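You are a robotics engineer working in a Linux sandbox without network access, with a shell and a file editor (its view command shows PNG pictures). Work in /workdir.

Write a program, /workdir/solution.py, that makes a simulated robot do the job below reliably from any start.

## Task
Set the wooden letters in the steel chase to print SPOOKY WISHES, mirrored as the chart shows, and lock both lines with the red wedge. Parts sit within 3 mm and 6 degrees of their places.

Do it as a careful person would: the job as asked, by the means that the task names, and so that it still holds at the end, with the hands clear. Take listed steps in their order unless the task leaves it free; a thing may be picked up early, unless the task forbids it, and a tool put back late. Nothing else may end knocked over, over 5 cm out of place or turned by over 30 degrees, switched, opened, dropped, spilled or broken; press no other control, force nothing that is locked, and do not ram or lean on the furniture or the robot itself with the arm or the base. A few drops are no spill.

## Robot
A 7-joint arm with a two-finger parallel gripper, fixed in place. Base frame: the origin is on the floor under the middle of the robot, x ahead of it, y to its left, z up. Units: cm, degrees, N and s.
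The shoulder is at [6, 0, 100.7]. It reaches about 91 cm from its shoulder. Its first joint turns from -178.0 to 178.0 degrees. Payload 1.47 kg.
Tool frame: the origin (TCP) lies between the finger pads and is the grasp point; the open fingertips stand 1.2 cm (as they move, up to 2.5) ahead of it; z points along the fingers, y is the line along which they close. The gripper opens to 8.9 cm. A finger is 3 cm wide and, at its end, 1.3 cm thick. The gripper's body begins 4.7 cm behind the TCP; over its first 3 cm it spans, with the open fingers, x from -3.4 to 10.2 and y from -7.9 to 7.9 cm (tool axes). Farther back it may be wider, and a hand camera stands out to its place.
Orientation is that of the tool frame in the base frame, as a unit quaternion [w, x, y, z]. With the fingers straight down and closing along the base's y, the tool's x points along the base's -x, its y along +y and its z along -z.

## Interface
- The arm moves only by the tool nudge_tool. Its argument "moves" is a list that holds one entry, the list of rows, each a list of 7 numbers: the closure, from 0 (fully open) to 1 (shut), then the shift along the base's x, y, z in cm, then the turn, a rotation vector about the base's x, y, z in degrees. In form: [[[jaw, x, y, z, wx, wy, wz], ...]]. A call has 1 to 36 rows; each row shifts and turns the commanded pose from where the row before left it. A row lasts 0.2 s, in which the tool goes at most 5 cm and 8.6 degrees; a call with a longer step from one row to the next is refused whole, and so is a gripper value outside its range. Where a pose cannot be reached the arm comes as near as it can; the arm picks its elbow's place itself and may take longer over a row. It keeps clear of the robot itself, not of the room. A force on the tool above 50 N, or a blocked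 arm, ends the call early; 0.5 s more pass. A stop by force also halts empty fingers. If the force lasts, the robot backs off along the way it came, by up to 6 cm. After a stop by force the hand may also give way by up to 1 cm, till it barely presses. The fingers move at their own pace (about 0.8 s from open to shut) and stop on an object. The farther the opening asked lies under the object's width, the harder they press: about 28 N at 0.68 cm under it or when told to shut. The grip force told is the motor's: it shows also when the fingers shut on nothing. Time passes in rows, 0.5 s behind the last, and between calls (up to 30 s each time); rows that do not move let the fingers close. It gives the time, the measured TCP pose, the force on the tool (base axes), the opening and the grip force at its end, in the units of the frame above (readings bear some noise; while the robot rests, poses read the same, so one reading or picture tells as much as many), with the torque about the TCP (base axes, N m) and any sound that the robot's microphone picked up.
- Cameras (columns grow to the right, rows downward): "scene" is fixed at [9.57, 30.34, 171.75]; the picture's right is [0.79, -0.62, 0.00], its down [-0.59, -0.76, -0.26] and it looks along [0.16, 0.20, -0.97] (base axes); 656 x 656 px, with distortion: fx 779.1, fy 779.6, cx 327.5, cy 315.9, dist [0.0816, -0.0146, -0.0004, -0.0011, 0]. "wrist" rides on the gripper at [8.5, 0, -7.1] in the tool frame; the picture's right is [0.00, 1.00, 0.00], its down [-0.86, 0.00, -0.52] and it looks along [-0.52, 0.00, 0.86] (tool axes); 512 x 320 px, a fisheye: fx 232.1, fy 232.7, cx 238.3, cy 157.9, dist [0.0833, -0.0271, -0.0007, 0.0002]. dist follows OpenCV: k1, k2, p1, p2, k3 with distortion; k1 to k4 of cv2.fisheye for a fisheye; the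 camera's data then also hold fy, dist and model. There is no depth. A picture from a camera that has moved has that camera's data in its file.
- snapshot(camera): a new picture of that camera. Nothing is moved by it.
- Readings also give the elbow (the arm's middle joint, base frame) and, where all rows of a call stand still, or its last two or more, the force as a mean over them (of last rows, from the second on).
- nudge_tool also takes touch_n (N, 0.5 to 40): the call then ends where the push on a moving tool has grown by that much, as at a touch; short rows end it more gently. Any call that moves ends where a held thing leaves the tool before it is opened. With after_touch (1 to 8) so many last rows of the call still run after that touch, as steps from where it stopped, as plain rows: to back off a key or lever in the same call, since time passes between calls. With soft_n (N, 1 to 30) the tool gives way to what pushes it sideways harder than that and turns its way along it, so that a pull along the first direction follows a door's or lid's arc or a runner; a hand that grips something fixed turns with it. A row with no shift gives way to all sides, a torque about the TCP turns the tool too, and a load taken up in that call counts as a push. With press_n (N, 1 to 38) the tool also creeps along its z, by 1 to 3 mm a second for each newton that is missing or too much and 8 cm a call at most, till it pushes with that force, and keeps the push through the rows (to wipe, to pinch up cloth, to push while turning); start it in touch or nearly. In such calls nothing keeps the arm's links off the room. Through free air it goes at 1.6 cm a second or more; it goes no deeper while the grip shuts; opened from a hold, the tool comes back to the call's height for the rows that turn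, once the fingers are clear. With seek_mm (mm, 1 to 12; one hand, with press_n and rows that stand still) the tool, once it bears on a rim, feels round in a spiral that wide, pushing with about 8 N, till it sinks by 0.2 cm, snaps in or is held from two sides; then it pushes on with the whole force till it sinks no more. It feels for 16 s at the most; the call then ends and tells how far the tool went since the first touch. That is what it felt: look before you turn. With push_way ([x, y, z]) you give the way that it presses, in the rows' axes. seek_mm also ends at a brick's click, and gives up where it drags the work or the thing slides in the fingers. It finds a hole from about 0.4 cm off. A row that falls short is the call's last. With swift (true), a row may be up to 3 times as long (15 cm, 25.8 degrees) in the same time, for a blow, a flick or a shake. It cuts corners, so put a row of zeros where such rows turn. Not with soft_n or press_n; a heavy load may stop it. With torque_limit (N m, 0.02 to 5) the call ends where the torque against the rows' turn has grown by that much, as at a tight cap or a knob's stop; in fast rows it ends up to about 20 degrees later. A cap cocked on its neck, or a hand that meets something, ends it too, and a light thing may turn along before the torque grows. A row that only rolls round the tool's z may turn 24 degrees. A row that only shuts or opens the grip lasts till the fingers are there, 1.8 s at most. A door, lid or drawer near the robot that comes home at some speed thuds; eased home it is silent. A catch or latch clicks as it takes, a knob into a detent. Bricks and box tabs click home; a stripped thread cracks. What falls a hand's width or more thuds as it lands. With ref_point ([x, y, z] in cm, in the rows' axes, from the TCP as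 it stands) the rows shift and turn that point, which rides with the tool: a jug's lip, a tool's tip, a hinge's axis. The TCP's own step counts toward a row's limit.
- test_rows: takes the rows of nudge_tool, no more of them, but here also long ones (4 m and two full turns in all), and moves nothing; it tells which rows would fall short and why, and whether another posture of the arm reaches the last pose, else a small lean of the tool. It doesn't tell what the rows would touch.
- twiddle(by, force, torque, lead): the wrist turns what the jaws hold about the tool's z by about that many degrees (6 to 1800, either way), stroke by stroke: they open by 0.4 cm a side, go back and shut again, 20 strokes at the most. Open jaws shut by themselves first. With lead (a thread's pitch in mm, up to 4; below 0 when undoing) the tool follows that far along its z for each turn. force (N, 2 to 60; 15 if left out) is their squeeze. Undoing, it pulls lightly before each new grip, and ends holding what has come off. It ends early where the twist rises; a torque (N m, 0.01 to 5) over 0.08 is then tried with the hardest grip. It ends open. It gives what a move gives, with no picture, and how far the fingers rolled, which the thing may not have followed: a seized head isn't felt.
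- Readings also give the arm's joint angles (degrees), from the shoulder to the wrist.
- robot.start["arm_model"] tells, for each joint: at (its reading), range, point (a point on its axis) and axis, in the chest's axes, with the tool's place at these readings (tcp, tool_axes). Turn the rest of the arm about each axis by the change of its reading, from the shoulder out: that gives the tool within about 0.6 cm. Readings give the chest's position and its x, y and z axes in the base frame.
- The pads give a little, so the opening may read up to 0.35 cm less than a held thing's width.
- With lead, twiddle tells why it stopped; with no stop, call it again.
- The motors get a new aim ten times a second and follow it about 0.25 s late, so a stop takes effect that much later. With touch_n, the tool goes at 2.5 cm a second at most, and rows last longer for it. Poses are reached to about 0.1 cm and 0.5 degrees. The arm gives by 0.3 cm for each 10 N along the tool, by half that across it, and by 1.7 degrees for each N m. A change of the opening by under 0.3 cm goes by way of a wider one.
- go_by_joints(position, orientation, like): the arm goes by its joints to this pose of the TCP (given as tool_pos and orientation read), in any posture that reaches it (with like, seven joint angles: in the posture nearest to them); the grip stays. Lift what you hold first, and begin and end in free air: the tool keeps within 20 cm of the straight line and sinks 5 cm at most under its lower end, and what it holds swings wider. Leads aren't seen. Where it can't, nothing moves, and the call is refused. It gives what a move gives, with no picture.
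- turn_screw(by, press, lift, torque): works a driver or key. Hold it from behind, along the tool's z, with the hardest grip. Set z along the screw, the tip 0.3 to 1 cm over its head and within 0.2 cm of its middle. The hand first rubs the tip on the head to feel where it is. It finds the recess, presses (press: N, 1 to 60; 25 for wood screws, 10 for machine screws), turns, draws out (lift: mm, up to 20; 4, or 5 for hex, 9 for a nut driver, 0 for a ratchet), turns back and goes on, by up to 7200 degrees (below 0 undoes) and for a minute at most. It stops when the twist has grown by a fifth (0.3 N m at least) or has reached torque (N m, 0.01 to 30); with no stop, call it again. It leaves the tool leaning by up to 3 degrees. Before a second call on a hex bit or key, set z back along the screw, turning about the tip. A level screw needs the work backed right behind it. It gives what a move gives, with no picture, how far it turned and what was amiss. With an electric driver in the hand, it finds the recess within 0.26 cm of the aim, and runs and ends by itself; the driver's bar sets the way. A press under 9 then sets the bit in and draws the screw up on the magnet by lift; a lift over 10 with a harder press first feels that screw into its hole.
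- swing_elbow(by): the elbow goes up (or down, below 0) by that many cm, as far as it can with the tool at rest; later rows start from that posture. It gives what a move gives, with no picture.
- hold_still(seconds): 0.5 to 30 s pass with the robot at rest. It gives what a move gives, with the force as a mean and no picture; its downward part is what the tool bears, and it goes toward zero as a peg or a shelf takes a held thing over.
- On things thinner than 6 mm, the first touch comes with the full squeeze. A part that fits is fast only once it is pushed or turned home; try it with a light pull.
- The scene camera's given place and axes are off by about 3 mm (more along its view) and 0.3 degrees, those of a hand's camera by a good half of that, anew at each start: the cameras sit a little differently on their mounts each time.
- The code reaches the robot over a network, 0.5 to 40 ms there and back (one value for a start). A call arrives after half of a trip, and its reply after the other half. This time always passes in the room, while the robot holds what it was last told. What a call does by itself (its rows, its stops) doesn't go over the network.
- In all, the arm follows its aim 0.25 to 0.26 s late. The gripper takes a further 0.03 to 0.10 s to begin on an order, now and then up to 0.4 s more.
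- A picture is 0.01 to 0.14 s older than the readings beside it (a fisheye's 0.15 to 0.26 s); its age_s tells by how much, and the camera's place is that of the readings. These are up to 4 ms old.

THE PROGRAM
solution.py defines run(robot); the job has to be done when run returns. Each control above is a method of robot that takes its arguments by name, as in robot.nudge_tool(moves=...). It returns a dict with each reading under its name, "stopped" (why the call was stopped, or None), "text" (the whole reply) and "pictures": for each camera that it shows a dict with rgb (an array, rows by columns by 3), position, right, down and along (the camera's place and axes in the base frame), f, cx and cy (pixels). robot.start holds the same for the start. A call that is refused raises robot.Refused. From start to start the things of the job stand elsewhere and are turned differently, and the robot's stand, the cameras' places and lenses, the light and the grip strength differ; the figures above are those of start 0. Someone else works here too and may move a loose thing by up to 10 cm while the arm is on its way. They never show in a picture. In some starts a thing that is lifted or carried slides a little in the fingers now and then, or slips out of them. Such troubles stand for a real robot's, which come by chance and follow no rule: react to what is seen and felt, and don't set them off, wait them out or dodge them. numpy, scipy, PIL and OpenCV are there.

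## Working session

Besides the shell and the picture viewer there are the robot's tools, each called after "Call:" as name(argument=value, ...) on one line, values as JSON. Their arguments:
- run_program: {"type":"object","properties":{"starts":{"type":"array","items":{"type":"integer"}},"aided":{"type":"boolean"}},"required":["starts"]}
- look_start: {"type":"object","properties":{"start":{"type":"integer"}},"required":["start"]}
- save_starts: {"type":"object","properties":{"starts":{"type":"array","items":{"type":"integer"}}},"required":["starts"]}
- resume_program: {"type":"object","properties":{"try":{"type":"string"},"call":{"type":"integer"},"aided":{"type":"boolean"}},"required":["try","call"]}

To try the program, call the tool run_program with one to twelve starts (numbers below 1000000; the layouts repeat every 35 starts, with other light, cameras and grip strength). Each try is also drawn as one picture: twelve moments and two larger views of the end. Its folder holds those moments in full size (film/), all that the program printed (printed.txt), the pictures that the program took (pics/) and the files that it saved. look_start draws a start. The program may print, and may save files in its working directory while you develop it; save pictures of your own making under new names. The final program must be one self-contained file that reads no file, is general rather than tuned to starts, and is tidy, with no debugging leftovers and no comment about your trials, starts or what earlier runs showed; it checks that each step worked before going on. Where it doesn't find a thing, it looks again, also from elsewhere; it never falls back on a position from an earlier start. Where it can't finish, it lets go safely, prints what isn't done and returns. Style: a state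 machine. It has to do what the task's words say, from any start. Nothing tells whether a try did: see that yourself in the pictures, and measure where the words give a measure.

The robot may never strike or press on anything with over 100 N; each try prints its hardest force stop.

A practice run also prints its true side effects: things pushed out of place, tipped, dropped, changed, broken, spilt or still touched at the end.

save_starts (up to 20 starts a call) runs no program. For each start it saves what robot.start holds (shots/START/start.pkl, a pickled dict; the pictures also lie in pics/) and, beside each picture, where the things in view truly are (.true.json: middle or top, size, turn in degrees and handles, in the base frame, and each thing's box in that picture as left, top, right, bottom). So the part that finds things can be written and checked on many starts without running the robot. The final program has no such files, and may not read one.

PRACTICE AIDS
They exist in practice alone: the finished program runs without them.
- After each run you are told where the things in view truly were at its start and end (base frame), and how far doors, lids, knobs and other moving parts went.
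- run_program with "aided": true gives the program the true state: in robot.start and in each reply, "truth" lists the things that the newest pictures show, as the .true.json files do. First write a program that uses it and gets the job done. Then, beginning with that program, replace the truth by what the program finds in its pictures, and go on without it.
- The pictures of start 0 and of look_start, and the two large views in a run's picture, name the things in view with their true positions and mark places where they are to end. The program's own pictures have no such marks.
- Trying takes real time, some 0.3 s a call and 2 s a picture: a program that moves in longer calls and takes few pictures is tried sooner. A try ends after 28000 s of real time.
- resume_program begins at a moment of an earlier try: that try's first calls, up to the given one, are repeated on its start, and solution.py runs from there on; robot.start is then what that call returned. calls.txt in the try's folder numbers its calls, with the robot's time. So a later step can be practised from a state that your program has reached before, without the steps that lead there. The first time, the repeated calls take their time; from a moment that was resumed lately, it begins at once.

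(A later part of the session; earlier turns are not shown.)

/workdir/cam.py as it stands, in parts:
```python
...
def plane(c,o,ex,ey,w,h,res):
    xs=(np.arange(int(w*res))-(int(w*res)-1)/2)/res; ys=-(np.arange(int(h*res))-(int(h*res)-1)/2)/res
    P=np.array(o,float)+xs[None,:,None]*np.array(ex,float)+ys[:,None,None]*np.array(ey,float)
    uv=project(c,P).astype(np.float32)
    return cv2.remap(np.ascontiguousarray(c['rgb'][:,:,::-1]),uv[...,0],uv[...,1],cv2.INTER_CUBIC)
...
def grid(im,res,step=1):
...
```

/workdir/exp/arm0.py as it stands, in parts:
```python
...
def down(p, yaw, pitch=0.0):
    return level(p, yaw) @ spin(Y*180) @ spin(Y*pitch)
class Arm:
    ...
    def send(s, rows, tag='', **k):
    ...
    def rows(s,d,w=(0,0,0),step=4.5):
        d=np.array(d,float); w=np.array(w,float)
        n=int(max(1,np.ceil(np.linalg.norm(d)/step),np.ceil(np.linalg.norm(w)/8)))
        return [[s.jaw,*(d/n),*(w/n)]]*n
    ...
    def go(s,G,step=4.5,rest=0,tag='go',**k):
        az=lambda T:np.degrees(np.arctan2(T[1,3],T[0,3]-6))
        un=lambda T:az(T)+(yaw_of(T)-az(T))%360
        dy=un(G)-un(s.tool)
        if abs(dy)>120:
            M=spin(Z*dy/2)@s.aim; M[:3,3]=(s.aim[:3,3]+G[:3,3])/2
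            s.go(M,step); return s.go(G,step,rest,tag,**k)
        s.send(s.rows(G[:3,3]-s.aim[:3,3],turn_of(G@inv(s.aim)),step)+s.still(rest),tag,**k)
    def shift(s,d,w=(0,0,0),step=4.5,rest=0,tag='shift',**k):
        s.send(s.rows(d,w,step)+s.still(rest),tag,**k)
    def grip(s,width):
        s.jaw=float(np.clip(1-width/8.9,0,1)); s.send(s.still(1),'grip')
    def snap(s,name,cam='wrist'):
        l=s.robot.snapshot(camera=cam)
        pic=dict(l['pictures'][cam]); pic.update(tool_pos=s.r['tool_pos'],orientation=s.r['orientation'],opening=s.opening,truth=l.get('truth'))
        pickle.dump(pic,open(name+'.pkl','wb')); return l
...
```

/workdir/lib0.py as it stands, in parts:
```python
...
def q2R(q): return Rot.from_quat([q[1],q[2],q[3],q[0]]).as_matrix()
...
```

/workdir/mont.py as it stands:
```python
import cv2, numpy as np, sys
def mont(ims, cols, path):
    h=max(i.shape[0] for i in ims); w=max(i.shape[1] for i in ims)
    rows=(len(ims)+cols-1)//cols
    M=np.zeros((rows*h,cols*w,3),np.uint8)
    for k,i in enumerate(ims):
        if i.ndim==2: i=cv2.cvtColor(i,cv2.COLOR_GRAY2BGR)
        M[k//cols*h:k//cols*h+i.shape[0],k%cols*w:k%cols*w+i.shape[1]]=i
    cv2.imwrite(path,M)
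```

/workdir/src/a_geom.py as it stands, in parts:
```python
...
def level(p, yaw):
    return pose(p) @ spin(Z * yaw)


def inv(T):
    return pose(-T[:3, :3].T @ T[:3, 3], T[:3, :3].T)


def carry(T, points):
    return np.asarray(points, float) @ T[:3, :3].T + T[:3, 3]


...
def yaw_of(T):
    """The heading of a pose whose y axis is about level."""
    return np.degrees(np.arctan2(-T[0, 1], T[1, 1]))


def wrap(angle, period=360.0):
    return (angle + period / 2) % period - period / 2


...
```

```bash
cd /workdir; grep -A32 '===== 5' runs/008_start0/printed.txt | cut -c1-170 | head -24; grep -A12 '===== 7' runs/008_start0/printed.txt | cut -c1-170;  grep -A24 '===== 2' runs/008_start0/printed.txt | cut -c1-170; grep '  W \|click' runs/008_start0/printed.txt | cut -c1-170
```

```text
===== 5 y 0
grip uvz [-2.59  2.08  9.44] err [-0.08 -0.24  0.07] yaw 179.7 F [0.4 0.4 0.3] M [0.01 0.01 0.01] op 3.99 0.0  149.3 [] 
go uvz [ 1.36 -0.08  9.78] err [-0.1  -0.16  0.06] yaw -113.7 F [ 0.4 -0.4 -0.3] M [ 0.01 -0.02  0.02] op 3.99 0.2  151.8 [] 
go uvz [ 5.39 -2.38 10.19] err [-0.04 -0.22  0.12] yaw -47.9 F [-0.1  0.1  0.5] M [ 0.01  0.04 -0.04] op 3.99 0.0  154.2 [] 
go uvz [ 9.47 -4.52 10.47] err [ 0.07 -0.13  0.05] yaw 18.3 F [-0.3 -0.1  0.8] M [-0.04  0.02  0.02] op 3.99 0.1  156.5 [] 
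go uvz [13.43 -6.67 10.88] err [ 0.06 -0.04  0.11] yaw 84.3 F [-0.7  0.1 -0.3] M [0.01 0.   0.  ] op 3.99 0.1  159.0 [] 
go uvz [13.37 -6.81  6.27] err [ 0.01 -0.18  0.  ] yaw 84.2 F [-0.7  0.3  0.6] M [-0.    0.03  0.  ] op 3.99 0.1  160.3 [] 
go uvz [13.24 -6.87  3.73] err [-0.12 -0.24 -0.04] yaw 84.2 F [ 0.   0.  -0.9] M [-0.04 -0.01  0.01] op 3.99 0.0  161.9 [] 
grip uvz [13.51 -6.8   3.75] err [ 0.14 -0.18 -0.02] yaw 84.2 F [ 0.  -0.4  0.8] M [0.02 0.01 0.02] op 0.0 23.2  163.1 [] 
shift uvz [13.3  -6.87  8.78] err [-0.06 -0.24  0.01] yaw 84.2 F [ 0.7 -0.7 -0.9] M [ 0.02 -0.02  0.01] op 0.0 22.8  164.6 [] 
go uvz [-4.88  2.04  8.92] err [ 0.45 -0.28  0.1 ] yaw 1.5 F [-0.2 -0.6  0.3] M [-0.04  0.03 -0.02] op 0.0 23.0  167.4 [] 
HOVER uvz [-4.88  1.87  6.8 ] err [ 0.45 -0.45 -0.02] yaw 1.5 F [ 1.   0.1 -0.2] M [-0.    0.01  0.02] op 0.0 22.6  168.8 [] 
shift uvz [-4.89  1.99  5.7 ] err [ 0.44 -0.33 -0.02] yaw 1.3 F [ 0.8 -0.6 -0.8] M [0.01 0.03 0.01] op 0.0 22.6  169.8 [] 
shift uvz [-4.91  1.99  5.7 ] err [ 0.42 -0.33 -0.02] yaw 1.5 F [ 0.2  0.9 -0.7] M [-0.01  0.01 -0.01] op 0.0 22.4  170.5 [] 
  DOWN uvz [-4.9   2.06  4.55] err [ 0.43 -0.26  0.03] yaw 1.3 F [ 0.3  0.8 -0.5] M [-0.01  0.03  0.  ] op 0.0 22.7  172.3 [] 
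  BED uvz [-4.9   2.06  3.85] err [ 0.43 -0.26  0.03] yaw 1.5 F [-0.4  0.4  0.5] M [ 0.01  0.01 -0.02] op 0.0 22.2  174.2 [] 
shift uvz [-4.97  1.89  3.89] err [ 0.36 -0.43  0.01] yaw 1.5 F [ 0.4 -0.2  0.2] M [0.01 0.   0.01] op 0.0 22.5  175.0 [] 
  SLIDE uvz [-4.86  1.9   3.85] err [ 0.   -0.42 -0.03] yaw 1.5 F [-2.7  0.6  0.7] M [0.05 0.02 0.01] op 0.0 22.1 stopped in row 7: the force on the tool changed by as mu
shift uvz [-4.84  1.9   3.84] err [ 0.01 -0.42 -0.04] yaw 1.5 F [-1.6  0.5 -0.8] M [ 0.04  0.04 -0.01] op 0.0 22.5  178.3 [] 
grip uvz [-4.64  1.98  4.04] err [ 0.22 -0.34  0.16] yaw 1.3 F [-1.5  0.9  4.1] M [-0.04 -0.02  0.01] op 3.5 0.1  179.7 [] 
shift uvz [-4.54  1.91  9.  ] err [ 0.32 -0.41  0.12] yaw 1.5 F [-0.4 -0.6 -0.3] M [0.03 0.03 0.  ] op 3.5 0.1  181.5 [] 
===== 6 w 180
grip uvz [-4.54  1.91  8.99] err [ 0.32 -0.41  0.11] yaw 1.5 F [-0.2  1.3  0.9] M [-0.03  0.03  0.06] op 4.02 0.1  182.5 [] 
go uvz [38.59 13.36 10.79] err [-0.21 -0.41  0.02] yaw 42.6 F [-0.1  0.2  0.2] M [-0.    0.03 -0.04] op 4.02 0.1  186.0 [] 
===== 7 i 0
grip uvz [ 5.49 -2.46  9.32] err [-0.08 -0.2   0.03] yaw -178.7 F [-0.6  0.1  0. ] M [ 0.05 -0.02 -0.04] op 4.0 0.1  221.3 [] 
go uvz [12.03 12.02 10.45] err [0. 0. 0.] yaw 170.7 F [-0.1  0.4 -0.5] M [0.02 0.01 0.04] op 4.0 0.1  223.1 [] 
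go uvz [12.35 12.16  9.89] err [0. 0. 0.] yaw 169.7 F [-0.8  1.6  0.7] M [ 0.04 -0.01  0.  ] op 4.0 0.0  224.0 [] 
go uvz [12.6  12.33  8.84] err [0. 0. 0.] yaw 169.4 F [0.6 0.3 0.2] M [0.01 0.02 0.01] op 4.0 0.0  225.2 [] 
grip uvz [12.6  12.33  8.84] err [0. 0. 0.] yaw 169.4 F [ 0.4  0.6 -0.5] M [-0.03 -0.03 -0.05] op 0.0 22.3  226.3 [] 
shift uvz [12.7  12.11 12.16] err [0. 0. 0.] yaw 169.3 F [-0.8 -0.1  0.6] M [-0.01 -0.04  0.  ] op 0.0 22.6  227.3 [] 
go uvz [ 7.3   4.73 10.5 ] err [ 0.03 -0.13  0.01] yaw -95.0 F [-0.8  0.5 -0.3] M [-0.02 -0.01  0.02] op 0.0 22.6  230.3 [] 
go uvz [ 1.82 -2.35  8.77] err [-0.02  0.03 -0.05] yaw 0.4 F [0.2 0.2 0.2] M [0.02 0.06 0.02] op 0.0 22.7  233.3 [] 
HOVER uvz [ 1.65 -2.47  6.77] err [-0.19 -0.09 -0.05] yaw 0.3 F [-0.1  0.4 -0.4] M [ 0.01 -0.04 -0.05] op 0.0 22.6  234.6 [] 
shift uvz [ 1.87 -2.5   5.77] err [ 0.03 -0.12  0.05] yaw 0.3 F [-0.1 -0.6  0.9] M [ 0.   -0.03  0.03] op 0.0 22.7  235.6 [] 
shift uvz [ 1.85 -2.52  5.72] err [ 0.01 -0.14  0.  ] yaw 0.3 F [-0.7 -0.4  0.6] M [0.02 0.01 0.02] op 0.0 22.2  236.4 [] 
  DOWN uvz [ 1.74 -2.4   4.44] err [-0.1  -0.02 -0.08] yaw 0.3 F [ 0.1 -0.6 -0.1] M [-0.    0.03  0.01] op 0.0 23.0  238.1 [] 
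===== 2 o 180
grip uvz [3.75 2.28 9.62] err [ 0.18 -0.04  0.03] yaw -0.3 F [-0.7  0.1 -0.4] M [-0.04  0.03  0.04] op 4.01 0.0  68.5 [] 
go uvz [10.33  8.07 10.18] err [0.1  0.01 0.  ] yaw -87.7 F [-0.1 -1.2  0.4] M [ 0.01  0.   -0.01] op 4.01 0.0  71.2 [] 
go uvz [16.98 13.59 10.72] err [ 0.09 -0.21 -0.05] yaw -175.5 F [0.2 0.5 0.1] M [ 0.01 -0.01  0.03] op 4.01 0.1  74.0 [] 
go uvz [17.03 13.91  6.3 ] err [0.14 0.11 0.03] yaw -175.2 F [-0.7  0.8 -0.5] M [-0.01  0.01 -0.01] op 4.01 0.1  75.5 [] 
go uvz [17.01 13.65  3.85] err [ 0.11 -0.15  0.08] yaw -175.2 F [-0.8 -0.  -0.1] M [-0.01  0.04  0.02] op 4.01 0.0  77.1 [] 
grip uvz [17.01 13.64  3.83] err [ 0.11 -0.16  0.06] yaw -175.2 F [0.1 0.5 0.2] M [ 0.    0.   -0.01] op 2.79 27.6  78.2 [] 
shift uvz [17.08 13.87  8.85] err [0.19 0.07 0.08] yaw -175.2 F [ 0.1 -0.6  0.8] M [-0.01  0.01  0.02] op 2.79 28.0  79.8 [] 
go uvz [1.18 2.31 8.97] err [ 0.   -0.01  0.15] yaw 179.7 F [ 0.1 -0.1 -1.1] M [ 0.03 -0.01  0.01] op 2.79 27.9  81.5 [] 
HOVER uvz [1.19 2.36 6.83] err [0.01 0.04 0.01] yaw 179.7 F [ 0.4 -0.2  0.3] M [ 0.01 -0.03  0.  ] op 2.79 27.6  82.9 [] 
shift uvz [1.33 2.29 5.69] err [ 0.15 -0.03 -0.03] yaw 179.7 F [-0.1 -0.8 -0.2] M [0.03 0.   0.01] op 2.79 28.0  83.9 [] 
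shift uvz [1.3  2.31 5.74] err [ 0.12 -0.01  0.02] yaw 179.7 F [0.4 0.9 0. ] M [0.01 0.01 0.02] op 2.79 27.7  84.6 [] 
  DOWN uvz [1.35 2.31 4.57] err [ 0.17 -0.01  0.05] yaw 179.7 F [ 0.4 -0.1  0.2] M [ 0.   -0.01  0.04] op 2.79 28.1  86.4 [] 
  BED uvz [1.39 2.35 4.21] err [ 0.21  0.03 -0.  ] yaw 179.7 F [0.3 0.8 0.2] M [-0.02 -0.01 -0.01] op 2.79 28.2 stopped in row 5: the force on the tool changed by as much
shift uvz [1.38 2.35 4.21] err [ 0.2   0.03 -0.06] yaw 179.7 F [0.6 0.2 0.6] M [-0.01 -0.02 -0.01] op 2.79 28.5  88.6 [] 
  SLIDE uvz [1.83 2.27 4.37] err [ 0.   -0.05  0.1 ] yaw 179.7 F [-2.2 -0.4  0.8] M [ 0.05  0.04 -0.02] op 2.79 28.0 stopped in row 9: the force on the tool changed by as
shift uvz [1.82 2.28 4.36] err [-0.01 -0.04  0.09] yaw 179.7 F [-1.3  0.5 -0.6] M [-0.    0.03  0.02] op 2.79 28.2  92.4 [] 
grip uvz [1.79 2.21 4.26] err [-0.04 -0.11 -0.01] yaw 179.7 F [0.6 0.6 0.1] M [ 0.04  0.   -0.01] op 3.49 0.1  93.3 [] 
shift uvz [1.97 2.11 9.45] err [ 0.14 -0.21  0.18] yaw 179.7 F [-0.4  0.2  0.6] M [0.   0.   0.01] op 3.49 0.0  95.1 [] 
===== 3 o 0
grip uvz [1.97 2.11 9.44] err [ 0.14 -0.21  0.17] yaw 179.7 F [-0.1 -0.   0.6] M [0.03 0.   0.  ] op 4.03 0.1  96.1 [] 
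go uvz [33.65 -2.82 10.75] err [ 0.11 -0.15 -0.02] yaw -111.1 F [ 0.1 -0.1  0.5] M [-0.02 -0.01 -0.01] op 4.03 0.1  98.6 [] 
go uvz [33.55 -2.8   6.3 ] err [ 0.01 -0.13  0.03] yaw -111.1 F [ 0.9  0.5 -0.5] M [-0.04 -0.    0.01] op 4.03 0.0  100.1 [] 
go uvz [33.49 -2.76  3.73] err [-0.05 -0.09 -0.04] yaw -111.1 F [-0.3  0.6  0. ] M [-0.01 -0.   -0.04] op 4.03 0.0  101.7 [] 
grip uvz [33.49 -2.76  3.74] err [-0.05 -0.09 -0.03] yaw -111.1 F [-0.3  0.1 -0.3] M [-0.01 -0.01  0.01] op 2.81 27.7  102.9 [] 
  W uvz [-6.08 -0.01  7.17] err [ 0.07 -0.01  0.22] yaw 89.9 F [ 0.6 -0.6  0. ] M [ 0.01 -0.01  0.01] op 1.21 28.2  383.6 [] 
  W uvz [-6.07 -0.09  6.91] err [ 0.08 -0.09  0.13] yaw 89.9 F [-0.1 -0.1 -0.2] M [ 0.   -0.03 -0.03] op 1.21 27.9  384.9 [] 
  W uvz [-6.1   0.08  6.81] err [0.05 0.08 0.2 ] yaw 89.9 F [ 0.2  0.1 -0.6] M [-0.02  0.01 -0.01] op 1.21 27.7  386.2 [] 
  W uvz [-6.21 -0.03  6.62] err [-0.06 -0.03  0.18] yaw 89.9 F [-0.1 -0.1  0.5] M [0. 0. 0.] op 1.21 28.5  387.6 [] 
  W uvz [-6.37  0.08  6.47] err [-0.22  0.08  0.2 ] yaw 89.9 F [-0.3  0.8  0.2] M [0.03 0.01 0.  ] op 1.21 27.8  388.9 [] 
  W uvz [-6.18 -0.18  6.25] err [-0.03 -0.18  0.15] yaw 90.4 F [ 0.4 -0.5 -0.4] M [ 0.01  0.02 -0.03] op 1.21 28.0  390.3 [] 
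  W uvz [-6.25 -0.07  6.  ] err [-0.1  -0.07  0.07] yaw 90.4 F [-0.1  0.2 -0.2] M [ 0.02 -0.02 -0.02] op 1.21 28.3  391.6 [] 
  W uvz [-6.27 -0.05  5.98] err [-0.12 -0.05  0.22] yaw 90.2 F [ 2.9 -0.8  1.3] M [ 0.04 -0.11 -0.14] op 1.21 27.7  393.0 [] 
  W uvz [-6.07 -0.01  5.77] err [ 0.08 -0.01  0.18] yaw 90.3 F [ 1.9 -0.2  1.2] M [-0.03 -0.14 -0.12] op 1.21 27.5  394.3 [] 
  W uvz [-6.07 -0.01  5.76] err [ 0.08 -0.01  0.34] yaw 90.3 F [ 3.3 -1.3  2.6] M [ 0.02 -0.13 -0.09] op 1.21 28.4  395.7 [] 
  W uvz [-6.06  0.01  5.76] err [0.09 0.01 0.51] yaw 90.3 F [ 1.3 -0.8  4.3] M [-0.05 -0.09 -0.1 ] op 1.21 28.4  397.1 [] 
  W uvz [-6.07  0.03  5.76] err [0.08 0.03 0.68] yaw 90.2 F [ 4.  -2.9  7.4] M [-0.11 -0.18 -0.09] op 1.21 27.8  398.4 [] 
```

```bash
cd /workdir; python3 -c "
import pickle,numpy as np,cv2
from mont import mont
L=lambda p:pickle.load(open('runs/008_start0/%s.pkl'%p,'rb'))
ims=[L(f)['rgb'][:,:,::-1] for f in 'pre5 held5 pre7 held7 hov4 out4 hov11 out11 whov win end0 end2'.split()]
mont(ims,3,'v/a.png')
"
```

```text
(no output)
```

View /workdir/v/a.png

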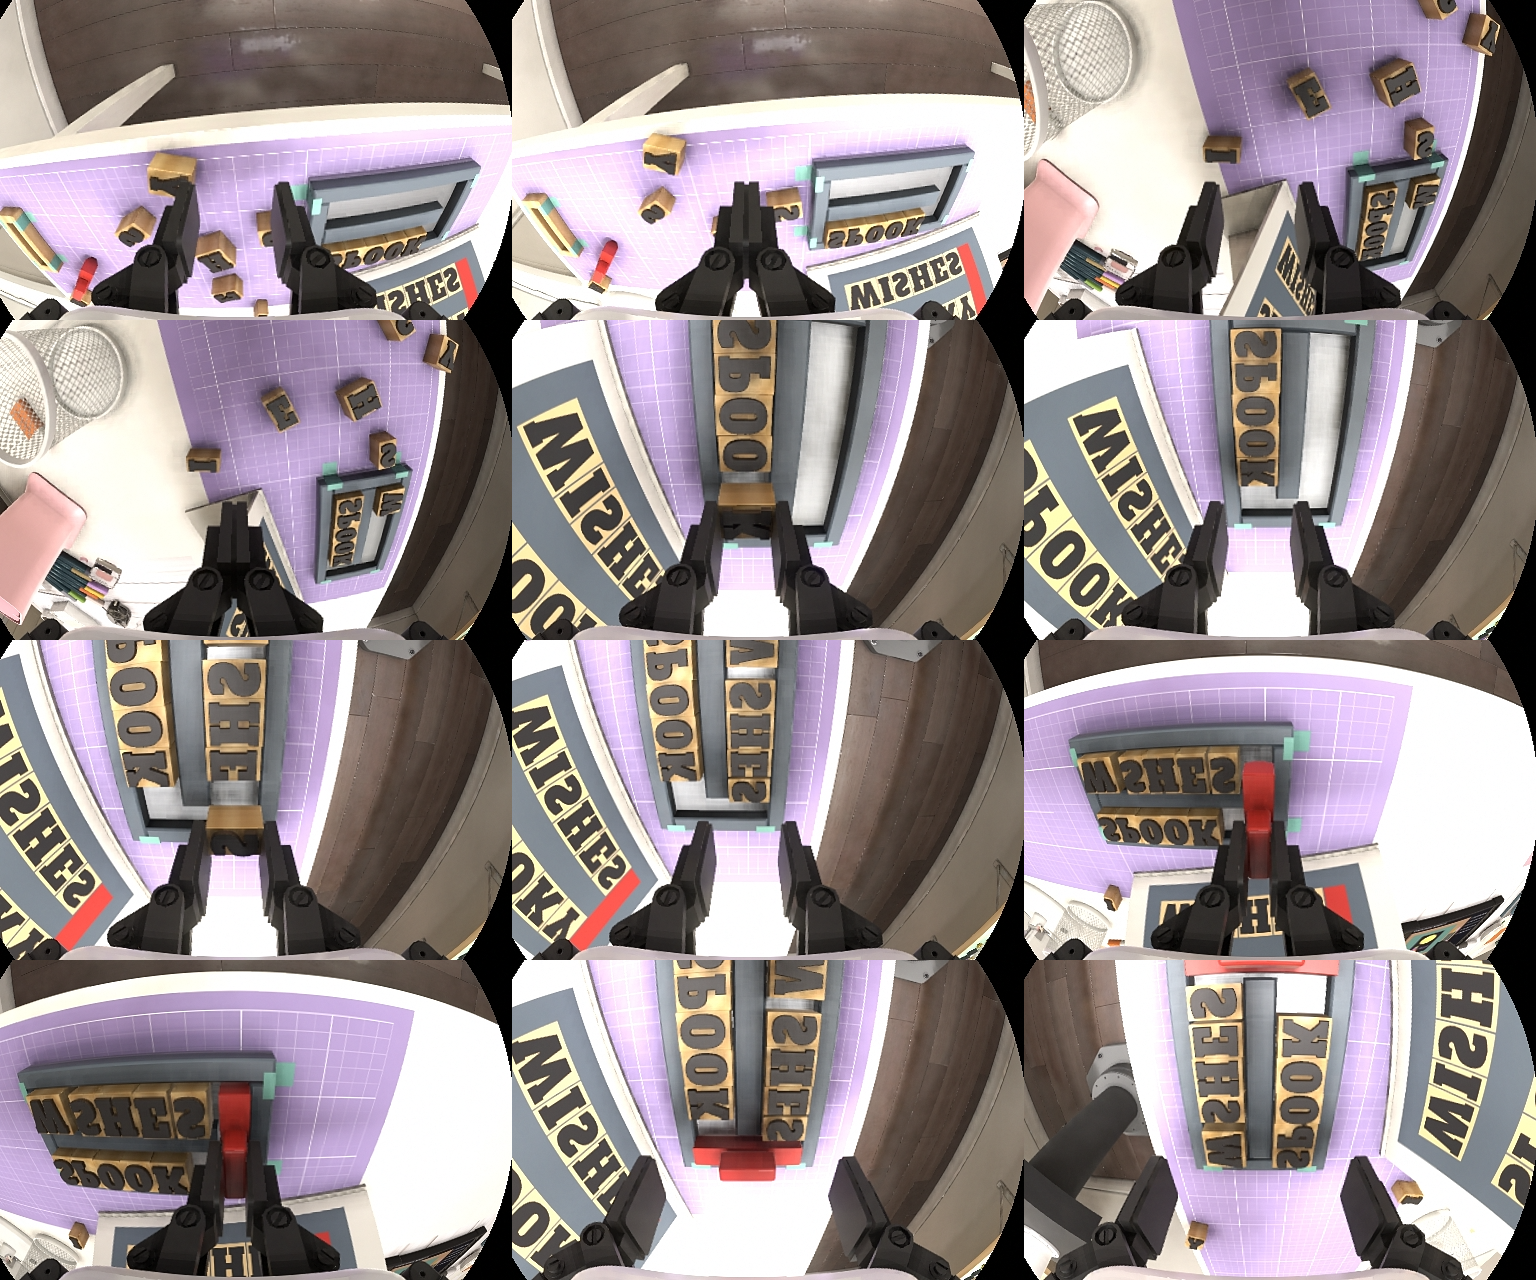

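```bash
cd /workdir; grep -h -i "point" runs/00[45]*/printed.txt | head -3 | cut -c1-2500; cat lay.py; python3 - <<'EOF'
import json,numpy as np
for s in range(35):
    T=json.load(open(f'shots/{s}/pics/000_scene.true.json'))['things']
    r=sorted(np.hypot(t['centre'][0]-6,t['centre'][1]) for t in T)
    print(s,len(T),np.round(r[:1]+r[-4:],1),[t['name'] for t in T if 'letter' not in t['name']])
EOF
```

```text
arm_model {'at': [43.13, -12.49, -5.9, 108.56, -1.28, 83.86, -142.5], 'range': [[-175.0, 175.0], [-116.0, 118.0], [-175.0, 175.0], [-3.0, 181.0], [-175.0, 175.0], [-95.0, 178.0], [-175.0, 175.0]], 'point': [[6.0, 0.0, 0.0], [6.0, 0.0, 0.0], [1.38, -4.33, 28.61], [5.47, -1.24, 29.74], [33.24, 19.86, 33.78], [33.24, 19.86, 33.78], [39.27, 24.49, 24.08]], 'axis': [[0.0, 0.0, 1.0], [-0.6836, 0.7298, 0.0], [-0.1578, -0.1478, 0.9763], [-0.6068, 0.7946, 0.0222], [0.7888, 0.6053, -0.1069], [-0.6088, 0.7933, 0.0], [0.0, 0.0, -1.0]], 'slides': [False, False, False, False, False, False, False], 'tcp': [39.27, 24.49, 9.1], 'tool_axes': [[-1.0, 0.0, 0.0], [0.0, 1.0, 0.0], [0.0, 0.0, -1.0]]}
import json,numpy as np,glob,pickle
# bench frame origin from the fixed things seen in any start
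for s in range(35):
    t=json.load(open(f'shots/{s}/pics/000_scene.true.json'))['things']+json.load(open(f'shots/{s}/pics/000_wrist.true.json'))['things']
    d={x['name']:x for x in t}
    if s in(5,12): print(d['pen pot'],d['desk lamp'],d['desk lamp switch'])
    if s in(3,): print(d['type chart'])
    print(s,{k:(v.get('centre'),v.get('yaw')) for k,v in d.items() if k in('pen pot','type chart')})
0 13 [50.2 66.8 67.9 71.7 74.5] ['locking wedge']
1 13 [52.  70.6 73.  74.1 74.6] ['locking wedge']
2 13 [53.7 68.6 68.6 72.5 76.6] ['locking wedge']
3 14 [43.9 63.7 64.3 67.4 81. ] ['locking wedge', 'type chart']
4 13 [52.8 68.3 68.4 69.6 77.1] ['locking wedge']
5 16 [41.8 71.  74.9 78.9 85.7] ['locking wedge', 'pen pot', 'desk lamp', 'desk lamp switch']
6 15 [53.4 73.5 74.4 76.  83.1] ['locking wedge', 'type chart', 'pen pot']
7 13 [41.5 63.  63.1 64.8 73.5] ['locking wedge']
8 13 [47.6 67.4 68.3 68.7 73.4] ['locking wedge']
9 16 [40.1 61.9 68.2 69.4 85.6] ['locking wedge', 'type chart', 'pen pot', 'swing lid']
10 15 [37.4 59.9 62.  66.2 67.9] ['locking wedge', 'type chart', 'pen pot']
11 16 [39.6 58.8 62.5 67.9 81.5] ['locking wedge', 'pen pot', 'type chart', 'desk lamp']
12 16 [42.8 66.4 73.2 78.5 85.9] ['locking wedge', 'pen pot', 'desk lamp', 'desk lamp switch']
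13 16 [40.  60.7 67.9 73.8 81.5] ['locking wedge', 'pen pot', 'desk lamp', 'desk lamp switch']
14 13 [47.3 63.1 66.3 67.  68.9] ['locking wedge']
15 16 [39.1 62.9 68.9 73.6 80.7] ['locking wedge', 'pen pot', 'desk lamp', 'desk lamp switch']
16 16 [38.1 61.7 67.9 73.8 81.5] ['locking wedge', 'pen pot', 'desk lamp', 'desk lamp switch']
17 13 [37.9 57.2 59.9 60.1 62.4] ['locking wedge']
18 16 [42.  65.7 71.5 74.6 81.1] ['locking wedge', 'pen pot', 'type chart', 'desk lamp']
19 13 [48.3 65.3 68.2 69.4 71. ] ['locking wedge']
20 15 [42.1 65.5 66.9 73.9 76.5] ['locking wedge', 'type chart', 'pen pot']
21 13 [42.6 58.2 61.8 64.5 69.3] ['locking wedge']
22 13 [48.9 67.4 70.1 75.5 75.8] ['locking wedge']
23 13 [49.4 69.2 72.  74.2 76.2] ['locking wedge']
24 15 [54.2 73.9 74.3 79.2 82.8] ['locking wedge', 'type chart', 'pen pot']
25 13 [48.2 65.9 69.3 70.3 71.4] ['locking wedge']
26 14 [48.9 64.2 67.6 67.9 76.2] ['locking wedge', 'type chart']
27 16 [42.1 66.5 71.5 73.9 85.7] ['locking wedge', 'pen pot', 'type chart', 'desk lamp']
28 13 [48.9 67.5 67.7 71.1 72.5] ['locking wedge']
29 13 [38.5 57.  59.  59.7 62.8] ['locking wedge']
30 13 [43.  61.7 61.7 63.8 66.6] ['locking wedge']
31 15 [43.  60.4 65.5 71.9 73.2] ['locking wedge', 'pen pot', 'type chart']
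32 13 [53.9 67.2 70.8 71.9 75. ] ['locking wedge']
33 13 [49.1 61.  61.2 66.5 67.8] ['locking wedge']
34 16 [50.  71.8 78.2 83.5 90.9] ['locking wedge', 'pen pot', 'desk lamp', 'desk lamp switch']
```

```bash
cd /workdir; cat > exp/e3.py <<'EOF'
def run(robot):
    a=Arm(robot)
    a.grip(4.0)
    a.go(down([28,62,118],-110,0))
    for p in (30,60,90): a.go(down([28,62,118],-110,p))
    a.shift(Z*0,rest=3); a.snap('A','scene')
    G=a.aim.copy()
    a.send(a.rows([0,0,0],G[:3,2]*90),'roll'); a.shift(Z*0,rest=3); a.snap('B','scene')
    a.grip(1.2)
    a.send(a.rows([0,0,0],-G[:3,2]*90),'roll'); a.shift(Z*0,rest=3); a.snap('C','scene')
    a.grip(8.9); a.snap('D','scene')
EOF
cat src/a_geom.py exp/arm0.py exp/e3.py > solution.py
```

```text
(no output)
```

Call:
run_program(starts=[0], aided=true)

```text
start 0: the program ran to its end; ended at 22 s after 16 calls; force stops 0; side effects: none; picture: runs/009_start0/film.png
truly, at the start (base frame, cm): letter s block middle [32.0, 42.9, 76.2], turned 135.0 degrees; letter p block middle [39.2, 52.6, 76.2], turned 106.0 degrees; letter o block middle [37.9, 64.2, 76.2], turned -40.0 degrees; letter o block middle [37.2, 40.9, 76.2], turned -156.0 degrees; letter k block middle [36.4, 56.6, 76.2], turned 55.0 degrees; letter y block middle [21.0, 52.9, 76.2], turned 39.0 degrees; letter w block middle [53.0, 49.0, 76.2], turned 176.0 degrees; letter i block middle [35.3, 68.5, 76.2], turned 122.0 degrees; letter s block middle [22.5, 58.1, 76.2], turned 51.0 degrees; letter h block middle [28.0, 56.5, 76.2], turned 158.0 degrees; letter e block middle [32.7, 61.2, 76.2], turned 66.0 degrees; letter s block middle [30.0, 49.5, 76.2], turned 74.0 degrees; locking wedge middle [44.2, 48.1, 77.0], turned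 93.0 degrees
truly, at the end (base frame, cm): letter p block middle [39.2, 52.6, 76.2], turned 106.0 degrees; letter y block middle [21.0, 52.9, 76.2], turned 39.0 degrees; letter w block middle [53.0, 49.0, 76.2], turned 176.0 degrees; letter s block middle [22.5, 58.1, 76.2], turned 51.0 degrees; locking wedge middle [44.2, 48.1, 77.0], turned 93.0 degrees; type chart middle [20.7, 79.4, 83.1], turned -35.0 degrees; pen pot middle [48.4, 67.5, 79.9], turned 135.0 degrees; swing lid middle [49.1, 88.0, 88.7], turned to 0.0 degrees (shut 0.0, open 80.0)
truly, parts that move: swing lid turns from 0 (shut) to 80 (open) degrees: 0 at the start, 0 to 0 on the way, 0 at the end
grip uvz [ 46.47 -13.25  34.78] err [-0.01  0.01  0.  ] yaw 45.0 F [0.1 0.7 0.5] M [-0.01  0.01  0.02] op 3.95 0.1  1.3 [] 
go uvz [19.81  0.9  40.94] err [0. 0. 0.] yaw -39.6 F [-0.6  0.3 -0.2] M [ 0.01 -0.02  0.02] op 3.95 0.0  4.2 [] 
go uvz [12.18  5.19 43.17] err [ 0.24 -0.1   0.17] yaw -64.6 F [ 0.2 -0.4 -0.3] M [-0.01  0.01 -0.02] op 3.95 0.1  5.8 [] 
go uvz [11.98  5.2  43.11] err [ 0.04 -0.08  0.11] yaw -64.8 F [-0.1  0.1 -0.1] M [ 0.01  0.01 -0.01] op 3.95 0.1  7.3 [] 
go uvz [12.13  5.37 43.12] err [0.2  0.08 0.12] yaw -64.9 F [-0.4  0.7  0.2] M [ 0.01  0.04 -0.03] op 3.95 0.2  8.7 [] 
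shift uvz [12.11  5.37 43.14] err [0.17 0.08 0.14] yaw -65.0 F [ 0.3  0.8 -0.3] M [-0.01  0.01 -0.04] op 3.95 0.2  10.0 [] 
roll uvz [12.01  5.27 43.06] err [ 0.08 -0.02  0.06] yaw 68.8 F [ 0.1 -0.1  1.1] M [ 0.04 -0.01 -0.03] op 3.95 0.0  13.4 [] 
shift uvz [11.99  5.25 43.07] err [ 0.05 -0.04  0.07] yaw 35.1 F [ 0.4 -0.3  0.2] M [ 0.01 -0.01  0.01] op 3.95 0.1  14.7 [] 
grip uvz [11.99  5.25 43.06] err [ 0.05 -0.04  0.06] yaw 35.1 F [-0.4  1.1  1. ] M [ 0.    0.   -0.03] op 1.14 0.0  15.8 [] 
roll uvz [11.98  5.26 43.15] err [ 0.04 -0.03  0.15] yaw -65.1 F [0.5 0.8 1.1] M [-0.02 -0.04 -0.03] op 1.14 0.1  18.7 [] 
shift uvz [11.99  5.24 43.13] err [ 0.05 -0.05  0.13] yaw -64.9 F [-1.1  0.3  0. ] M [-0.01  0.03  0.  ] op 1.14 0.1  20.1 [] 
grip uvz [11.99  5.24 43.13] err [ 0.05 -0.05  0.13] yaw -64.9 F [ 0.2  0.2 -0.2] M [0.04 0.02 0.03] op 8.88 0.1  22.0 []
```

```bash
cd /workdir; cat > t.py <<'EOF'
from cam import *
from lib0 import q2R
ims=[]
for n in 'ABCD':
    c=L(f'runs/009_start0/{n}.pkl'); R=q2R(c['orientation']); p=np.array(c['tool_pos'])
    side=R[:,0] if n=='B' else R[:,1]
    ims.append(grid(plane(c,p-14*R[:,2],R[:,2],side,38,26,20),20,2))
mont(ims,2,'v/a.png')
EOF
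python3 t.py
```

```text
(no output)
```

View /workdir/v/a.png

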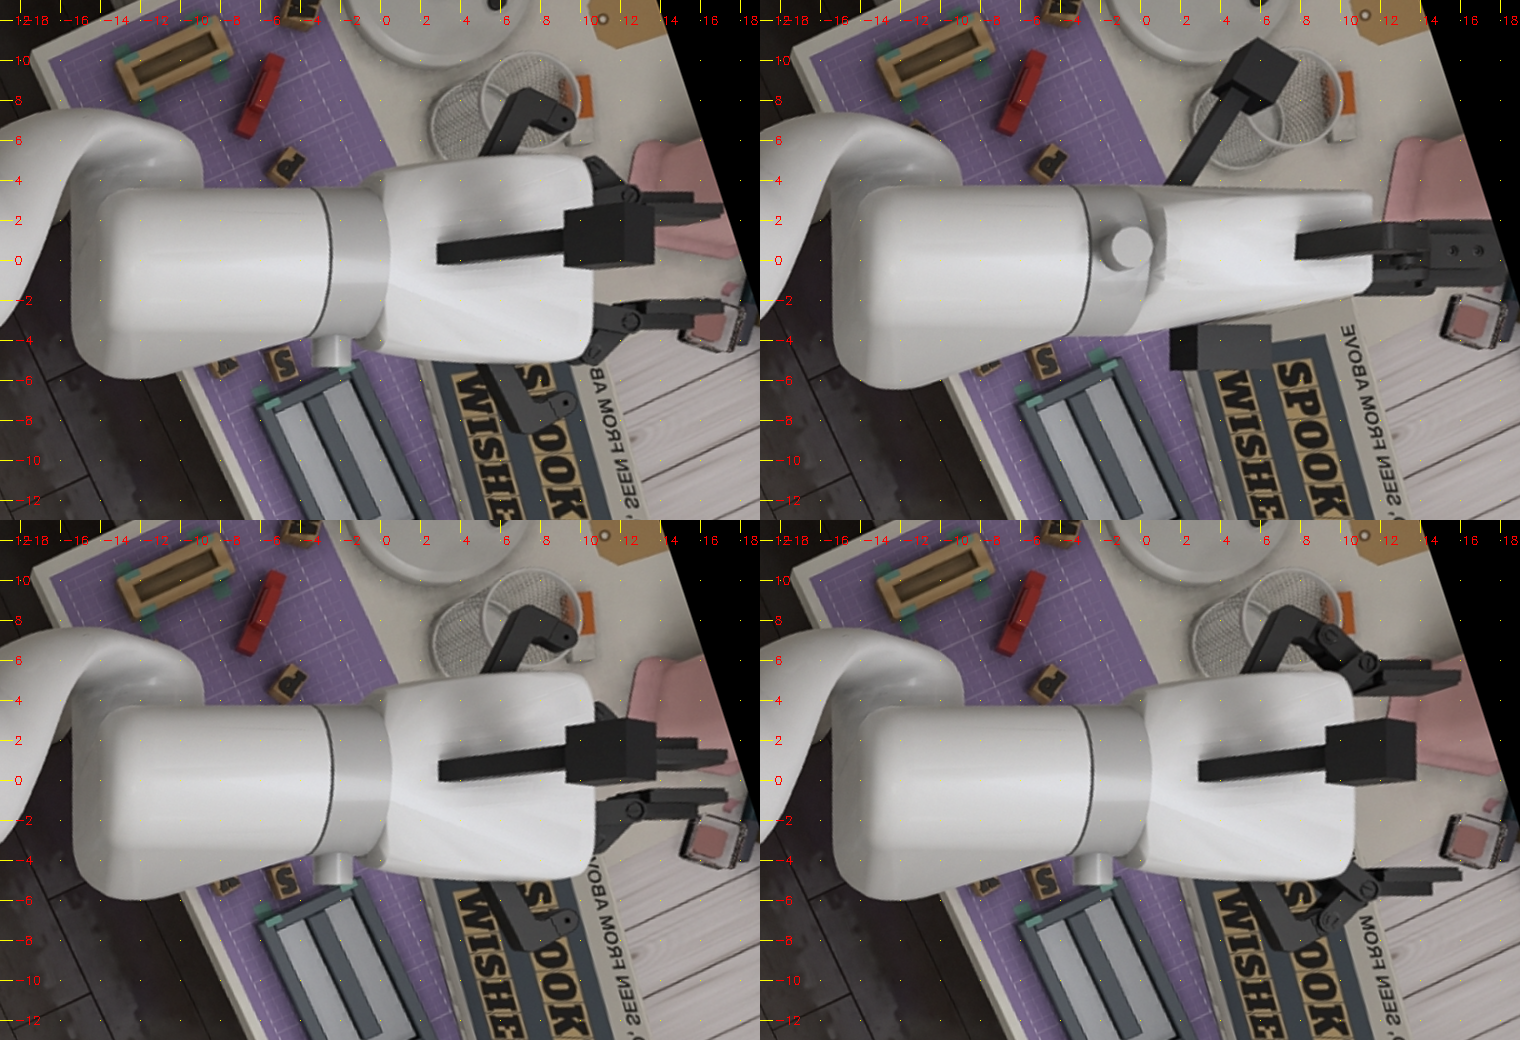

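```bash
cd /workdir; cat > t.py <<'EOF'
exec(open('src/a_geom.py').read())
import json
CH=level([15.82,66.70,75],-45); POT=level([48.4,67.5,75],135); rel=inv(POT)@CH
for s in range(35):
    t=json.load(open(f'shots/{s}/pics/000_scene.true.json'))['things']+json.load(open(f'shots/{s}/pics/000_wrist.true.json'))['things']
    d={x['name']:x for x in t}
    if 'pen pot' not in d: continue
    C=level([*d['pen pot']['centre'][:2],75],d['pen pot']['yaw'])@rel
    out=[s,C[:2,3].round(1),round(yaw_of(C)),'r',[round(float(np.hypot(*(carry(C,[u,2.35,0])[:2]-[6,0]))),1) for u in (-6,6)]]
    if 'type chart' in d:
        c=d['type chart']; out+=[carry(inv(C),c['centre']).round(1),round(wrap(c['yaw']-yaw_of(C))),c['size']]
    print(*out)
from cam import *
ims=[]
for f in ['008_start0/pre7','008_start0/held7','008_start0/pre2','008_start0/held2']:
    c=L(f'runs/{f}.pkl'); K=level([20.7,79.4,75],-35)
    ims.append(grid(plane(c,carry(K,[13,0,8]),K[:3,1],Z,20,20,30),30,2))
mont(ims,2,'v/a.png')
EOF
python3 t.py
```

```text
5 [12.3 63.2] -45 r [69.2, 61.8]
6 [26.4 63.2] -45 r [71.4, 66.1] [ 0.5 10.8  8.1] -2 [26.0, 8.6, 16.3]
9 [15.8 52.6] -45 r [59.0, 52.4] [-6.4 14.8  8.1] -13 [26.0, 8.6, 16.3]
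10 [19.4 49.1] -45 r [56.1, 50.4] [-10.3  11.7   8.1] -8 [26.0, 8.6, 16.3]
11 [19.4 49.1] -45 r [56.1, 50.4] [ 0.8 13.4  8.1] -8 [26.0, 8.6, 16.3]
12 [19.4 56.1] -45 r [62.9, 56.9]
13 [19.4 49.1] -45 r [56.1, 50.4]
15 [12.3 56.1] -45 r [62.1, 54.9]
16 [19.4 49.1] -45 r [56.1, 50.4]
18 [ 5.2 63.2] -45 r [69.2, 60.8] [-0.5 14.8  8.1] 22 [26.0, 8.6, 16.3]
20 [15.8 59.7] -45 r [66.0, 59.2] [-12.1  10.9   8.1] 20 [26.0, 8.6, 16.3]
24 [30.  59.7] -45 r [69.0, 64.5] [-5.4 13.8  8.1] 19 [26.0, 8.6, 16.3]
27 [15.8 59.7] -45 r [66.0, 59.2] [ 0.7 13.4  8.1] 1 [26.0, 8.6, 16.3]
31 [19.4 56.1] -45 r [62.9, 56.9] [-7.9 11.9  8.1] -4 [26.0, 8.6, 16.3]
34 [22.9 59.7] -45 r [67.2, 61.5]
```

View /workdir/v/a.png

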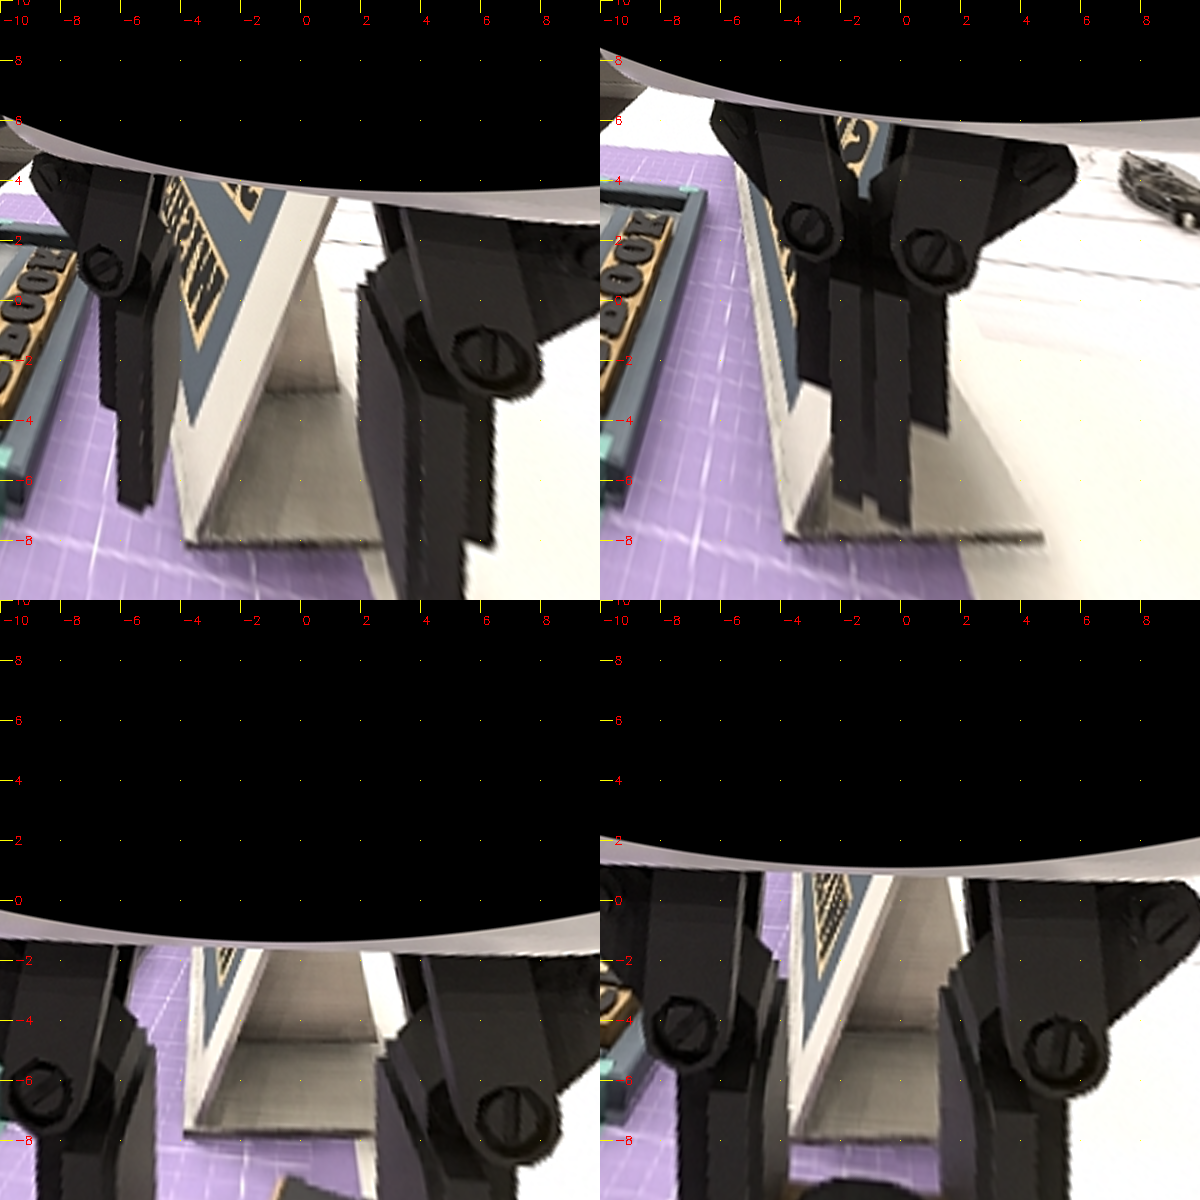

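```bash
cd /workdir; cat > t.py <<'EOF'
from cam import *
ims=[]
for s in range(35):
    st=L(f'shots/{s}/start.pkl'); c=st['pictures']['scene']; rgb=cv2.GaussianBlur(c['rgb'],(0,0),1.5).astype(np.float32)
    lg=np.log(rgb+8); lum=lg.mean(2)
    ref=np.median(lg[lum>np.percentile(lum,70)]-lum[lum>np.percentile(lum,70)][:,None],0)
    ch=lg-ref
    a=ch[...,0]-ch[...,1]; b=ch[...,2]-ch[...,1]
    m=(a>.05)&(b>.15)&(b>a)
    print(s,ref.round(2),m.sum(),np.median(a[m]).round(2),np.median(b[m]).round(2),np.median(rgb[m],0), np.round(st['tool_pos']))
    im=c['rgb'][:,:,::-1].copy(); im[m]=(0,255,0); ims.append(cv2.resize(im,(220,220),interpolation=cv2.INTER_AREA))
mont(ims,7,'v/a.png')
EOF
python3 t.py
```

```text
0 [ 0.02  0.   -0.03] 51374 0.1 0.27 [146. 128. 165.] [ 39.  24. 110.]
1 [ 0.01  0.01 -0.02] 30600 0.11 0.3 [123. 108. 143.] [ 53.  -2. 100.]
2 [ 0.01  0.   -0.  ] 47726 0.11 0.28 [120. 106. 143.] [ 20.  35. 103.]
3 [-0.05  0.02  0.03] 40694 0.09 0.28 [129. 126. 171.] [ 38.  37. 109.]
4 [ 0.01 -0.   -0.01] 40855 0.1 0.28 [168. 149. 198.] [ 39.   1. 109.]
5 [ 0.08  0.   -0.08] 25386 0.11 0.29 [154. 127. 158.] [ 36.  37. 106.]
6 [-0.01  0.01  0.  ] 45068 0.09 0.29 [157. 146. 196.] [ 37.  38. 104.]
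7 [ 0.05 -0.   -0.04] 37087 0.11 0.28 [126. 105. 137.] [ -2.  39. 107.]
8 [ 0.04  0.   -0.04] 29771 0.1 0.28 [148. 127. 163.] [ 40.  24. 104.]
9 [ 0.    0.01 -0.01] 43335 0.09 0.29 [145. 132. 176.] [ 24.  43. 100.]
10 [ 0.04 -0.01 -0.03] 27187 0.1 0.29 [136. 116. 154.] [ 14.  48. 101.]
11 [ 0.02  0.01 -0.02] 25605 0.1 0.29 [144. 128. 167.] [ 33.  29. 103.]
12 [ 0.01  0.   -0.01] 46013 0.1 0.3 [122. 108. 147.] [ 42.  32. 101.]
13 [ 0.08  0.01 -0.08] 64822 0.11 0.27 [159. 131. 159.] [ 43.  30. 106.]
14 [ 0.04  0.01 -0.04] 32603 0.12 0.27 [135. 114. 145.] [ -6.  49. 103.]
15 [ 0.06  0.01 -0.07] 43786 0.12 0.28 [148. 124. 153.] [ 36.  32. 101.]
16 [ 0.05 -0.   -0.03] 33962 0.11 0.28 [141. 119. 155.] [ 39.  25. 107.]
17 [-0.02 -0.    0.02] 75752 0.12 0.28 [104.  92. 129.] [ -6.  43. 103.]
18 [ 0.04  0.01 -0.05] 38281 0.1 0.27 [175. 154. 189.] [ 20.  44. 103.]
19 [ 0.05  0.02 -0.07] 30175 0.1 0.28 [176. 155. 189.] [ 38.  10. 107.]
20 [ 0.04 -0.   -0.04] 38986 0.1 0.28 [165. 141. 182.] [ 14.  46. 102.]
21 [ 0.03  0.   -0.03] 36363 0.1 0.28 [160. 140. 182.] [ 23.  32. 107.]
22 [ 0.  0. -0.] 36563 0.07 0.23 [186. 172. 219.] [ -3.  50. 109.]
23 [ 0.02  0.   -0.03] 59387 0.11 0.29 [131. 114. 150.] [24. 33. 99.]
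24 [ 0.03 -0.01 -0.01] 50399 0.12 0.3 [118.  99. 138.] [ 28.  46. 100.]
25 [ 0.06  0.01 -0.08] 42070 0.1 0.29 [142. 122. 150.] [ 29.  27. 104.]
26 [-0.04  0.01  0.03] 61280 0.1 0.3 [138. 132. 184.] [ 17.  44. 101.]
27 [ 0.01 -0.01 -0.  ] 55227 0.11 0.28 [115. 100. 136.] [31. 42. 99.]
28 [ 0.02  0.   -0.02] 28943 0.1 0.28 [165. 147. 191.] [ 40.  22. 107.]
29 [ 0.04  0.   -0.04] 52002 0.11 0.29 [135. 116. 151.] [ 47.  13. 106.]
30 [ 0.02  0.   -0.02] 33031 0.1 0.29 [144. 127. 169.] [ 14.  33. 106.]
31 [ 0.03 -0.   -0.03] 25974 0.11 0.29 [139. 119. 156.] [ 28.  36. 101.]
32 [-0.    0.01 -0.01] 18051 0.09 0.29 [159. 146. 192.] [ 34.  16. 108.]
33 [ 0.05  0.01 -0.06] 25842 0.09 0.29 [156. 137. 171.] [ 47.  24. 109.]
34 [ 0.05 -0.01 -0.04] 41028 0.11 0.28 [144. 119. 156.] [ 38.  33. 101.]
```

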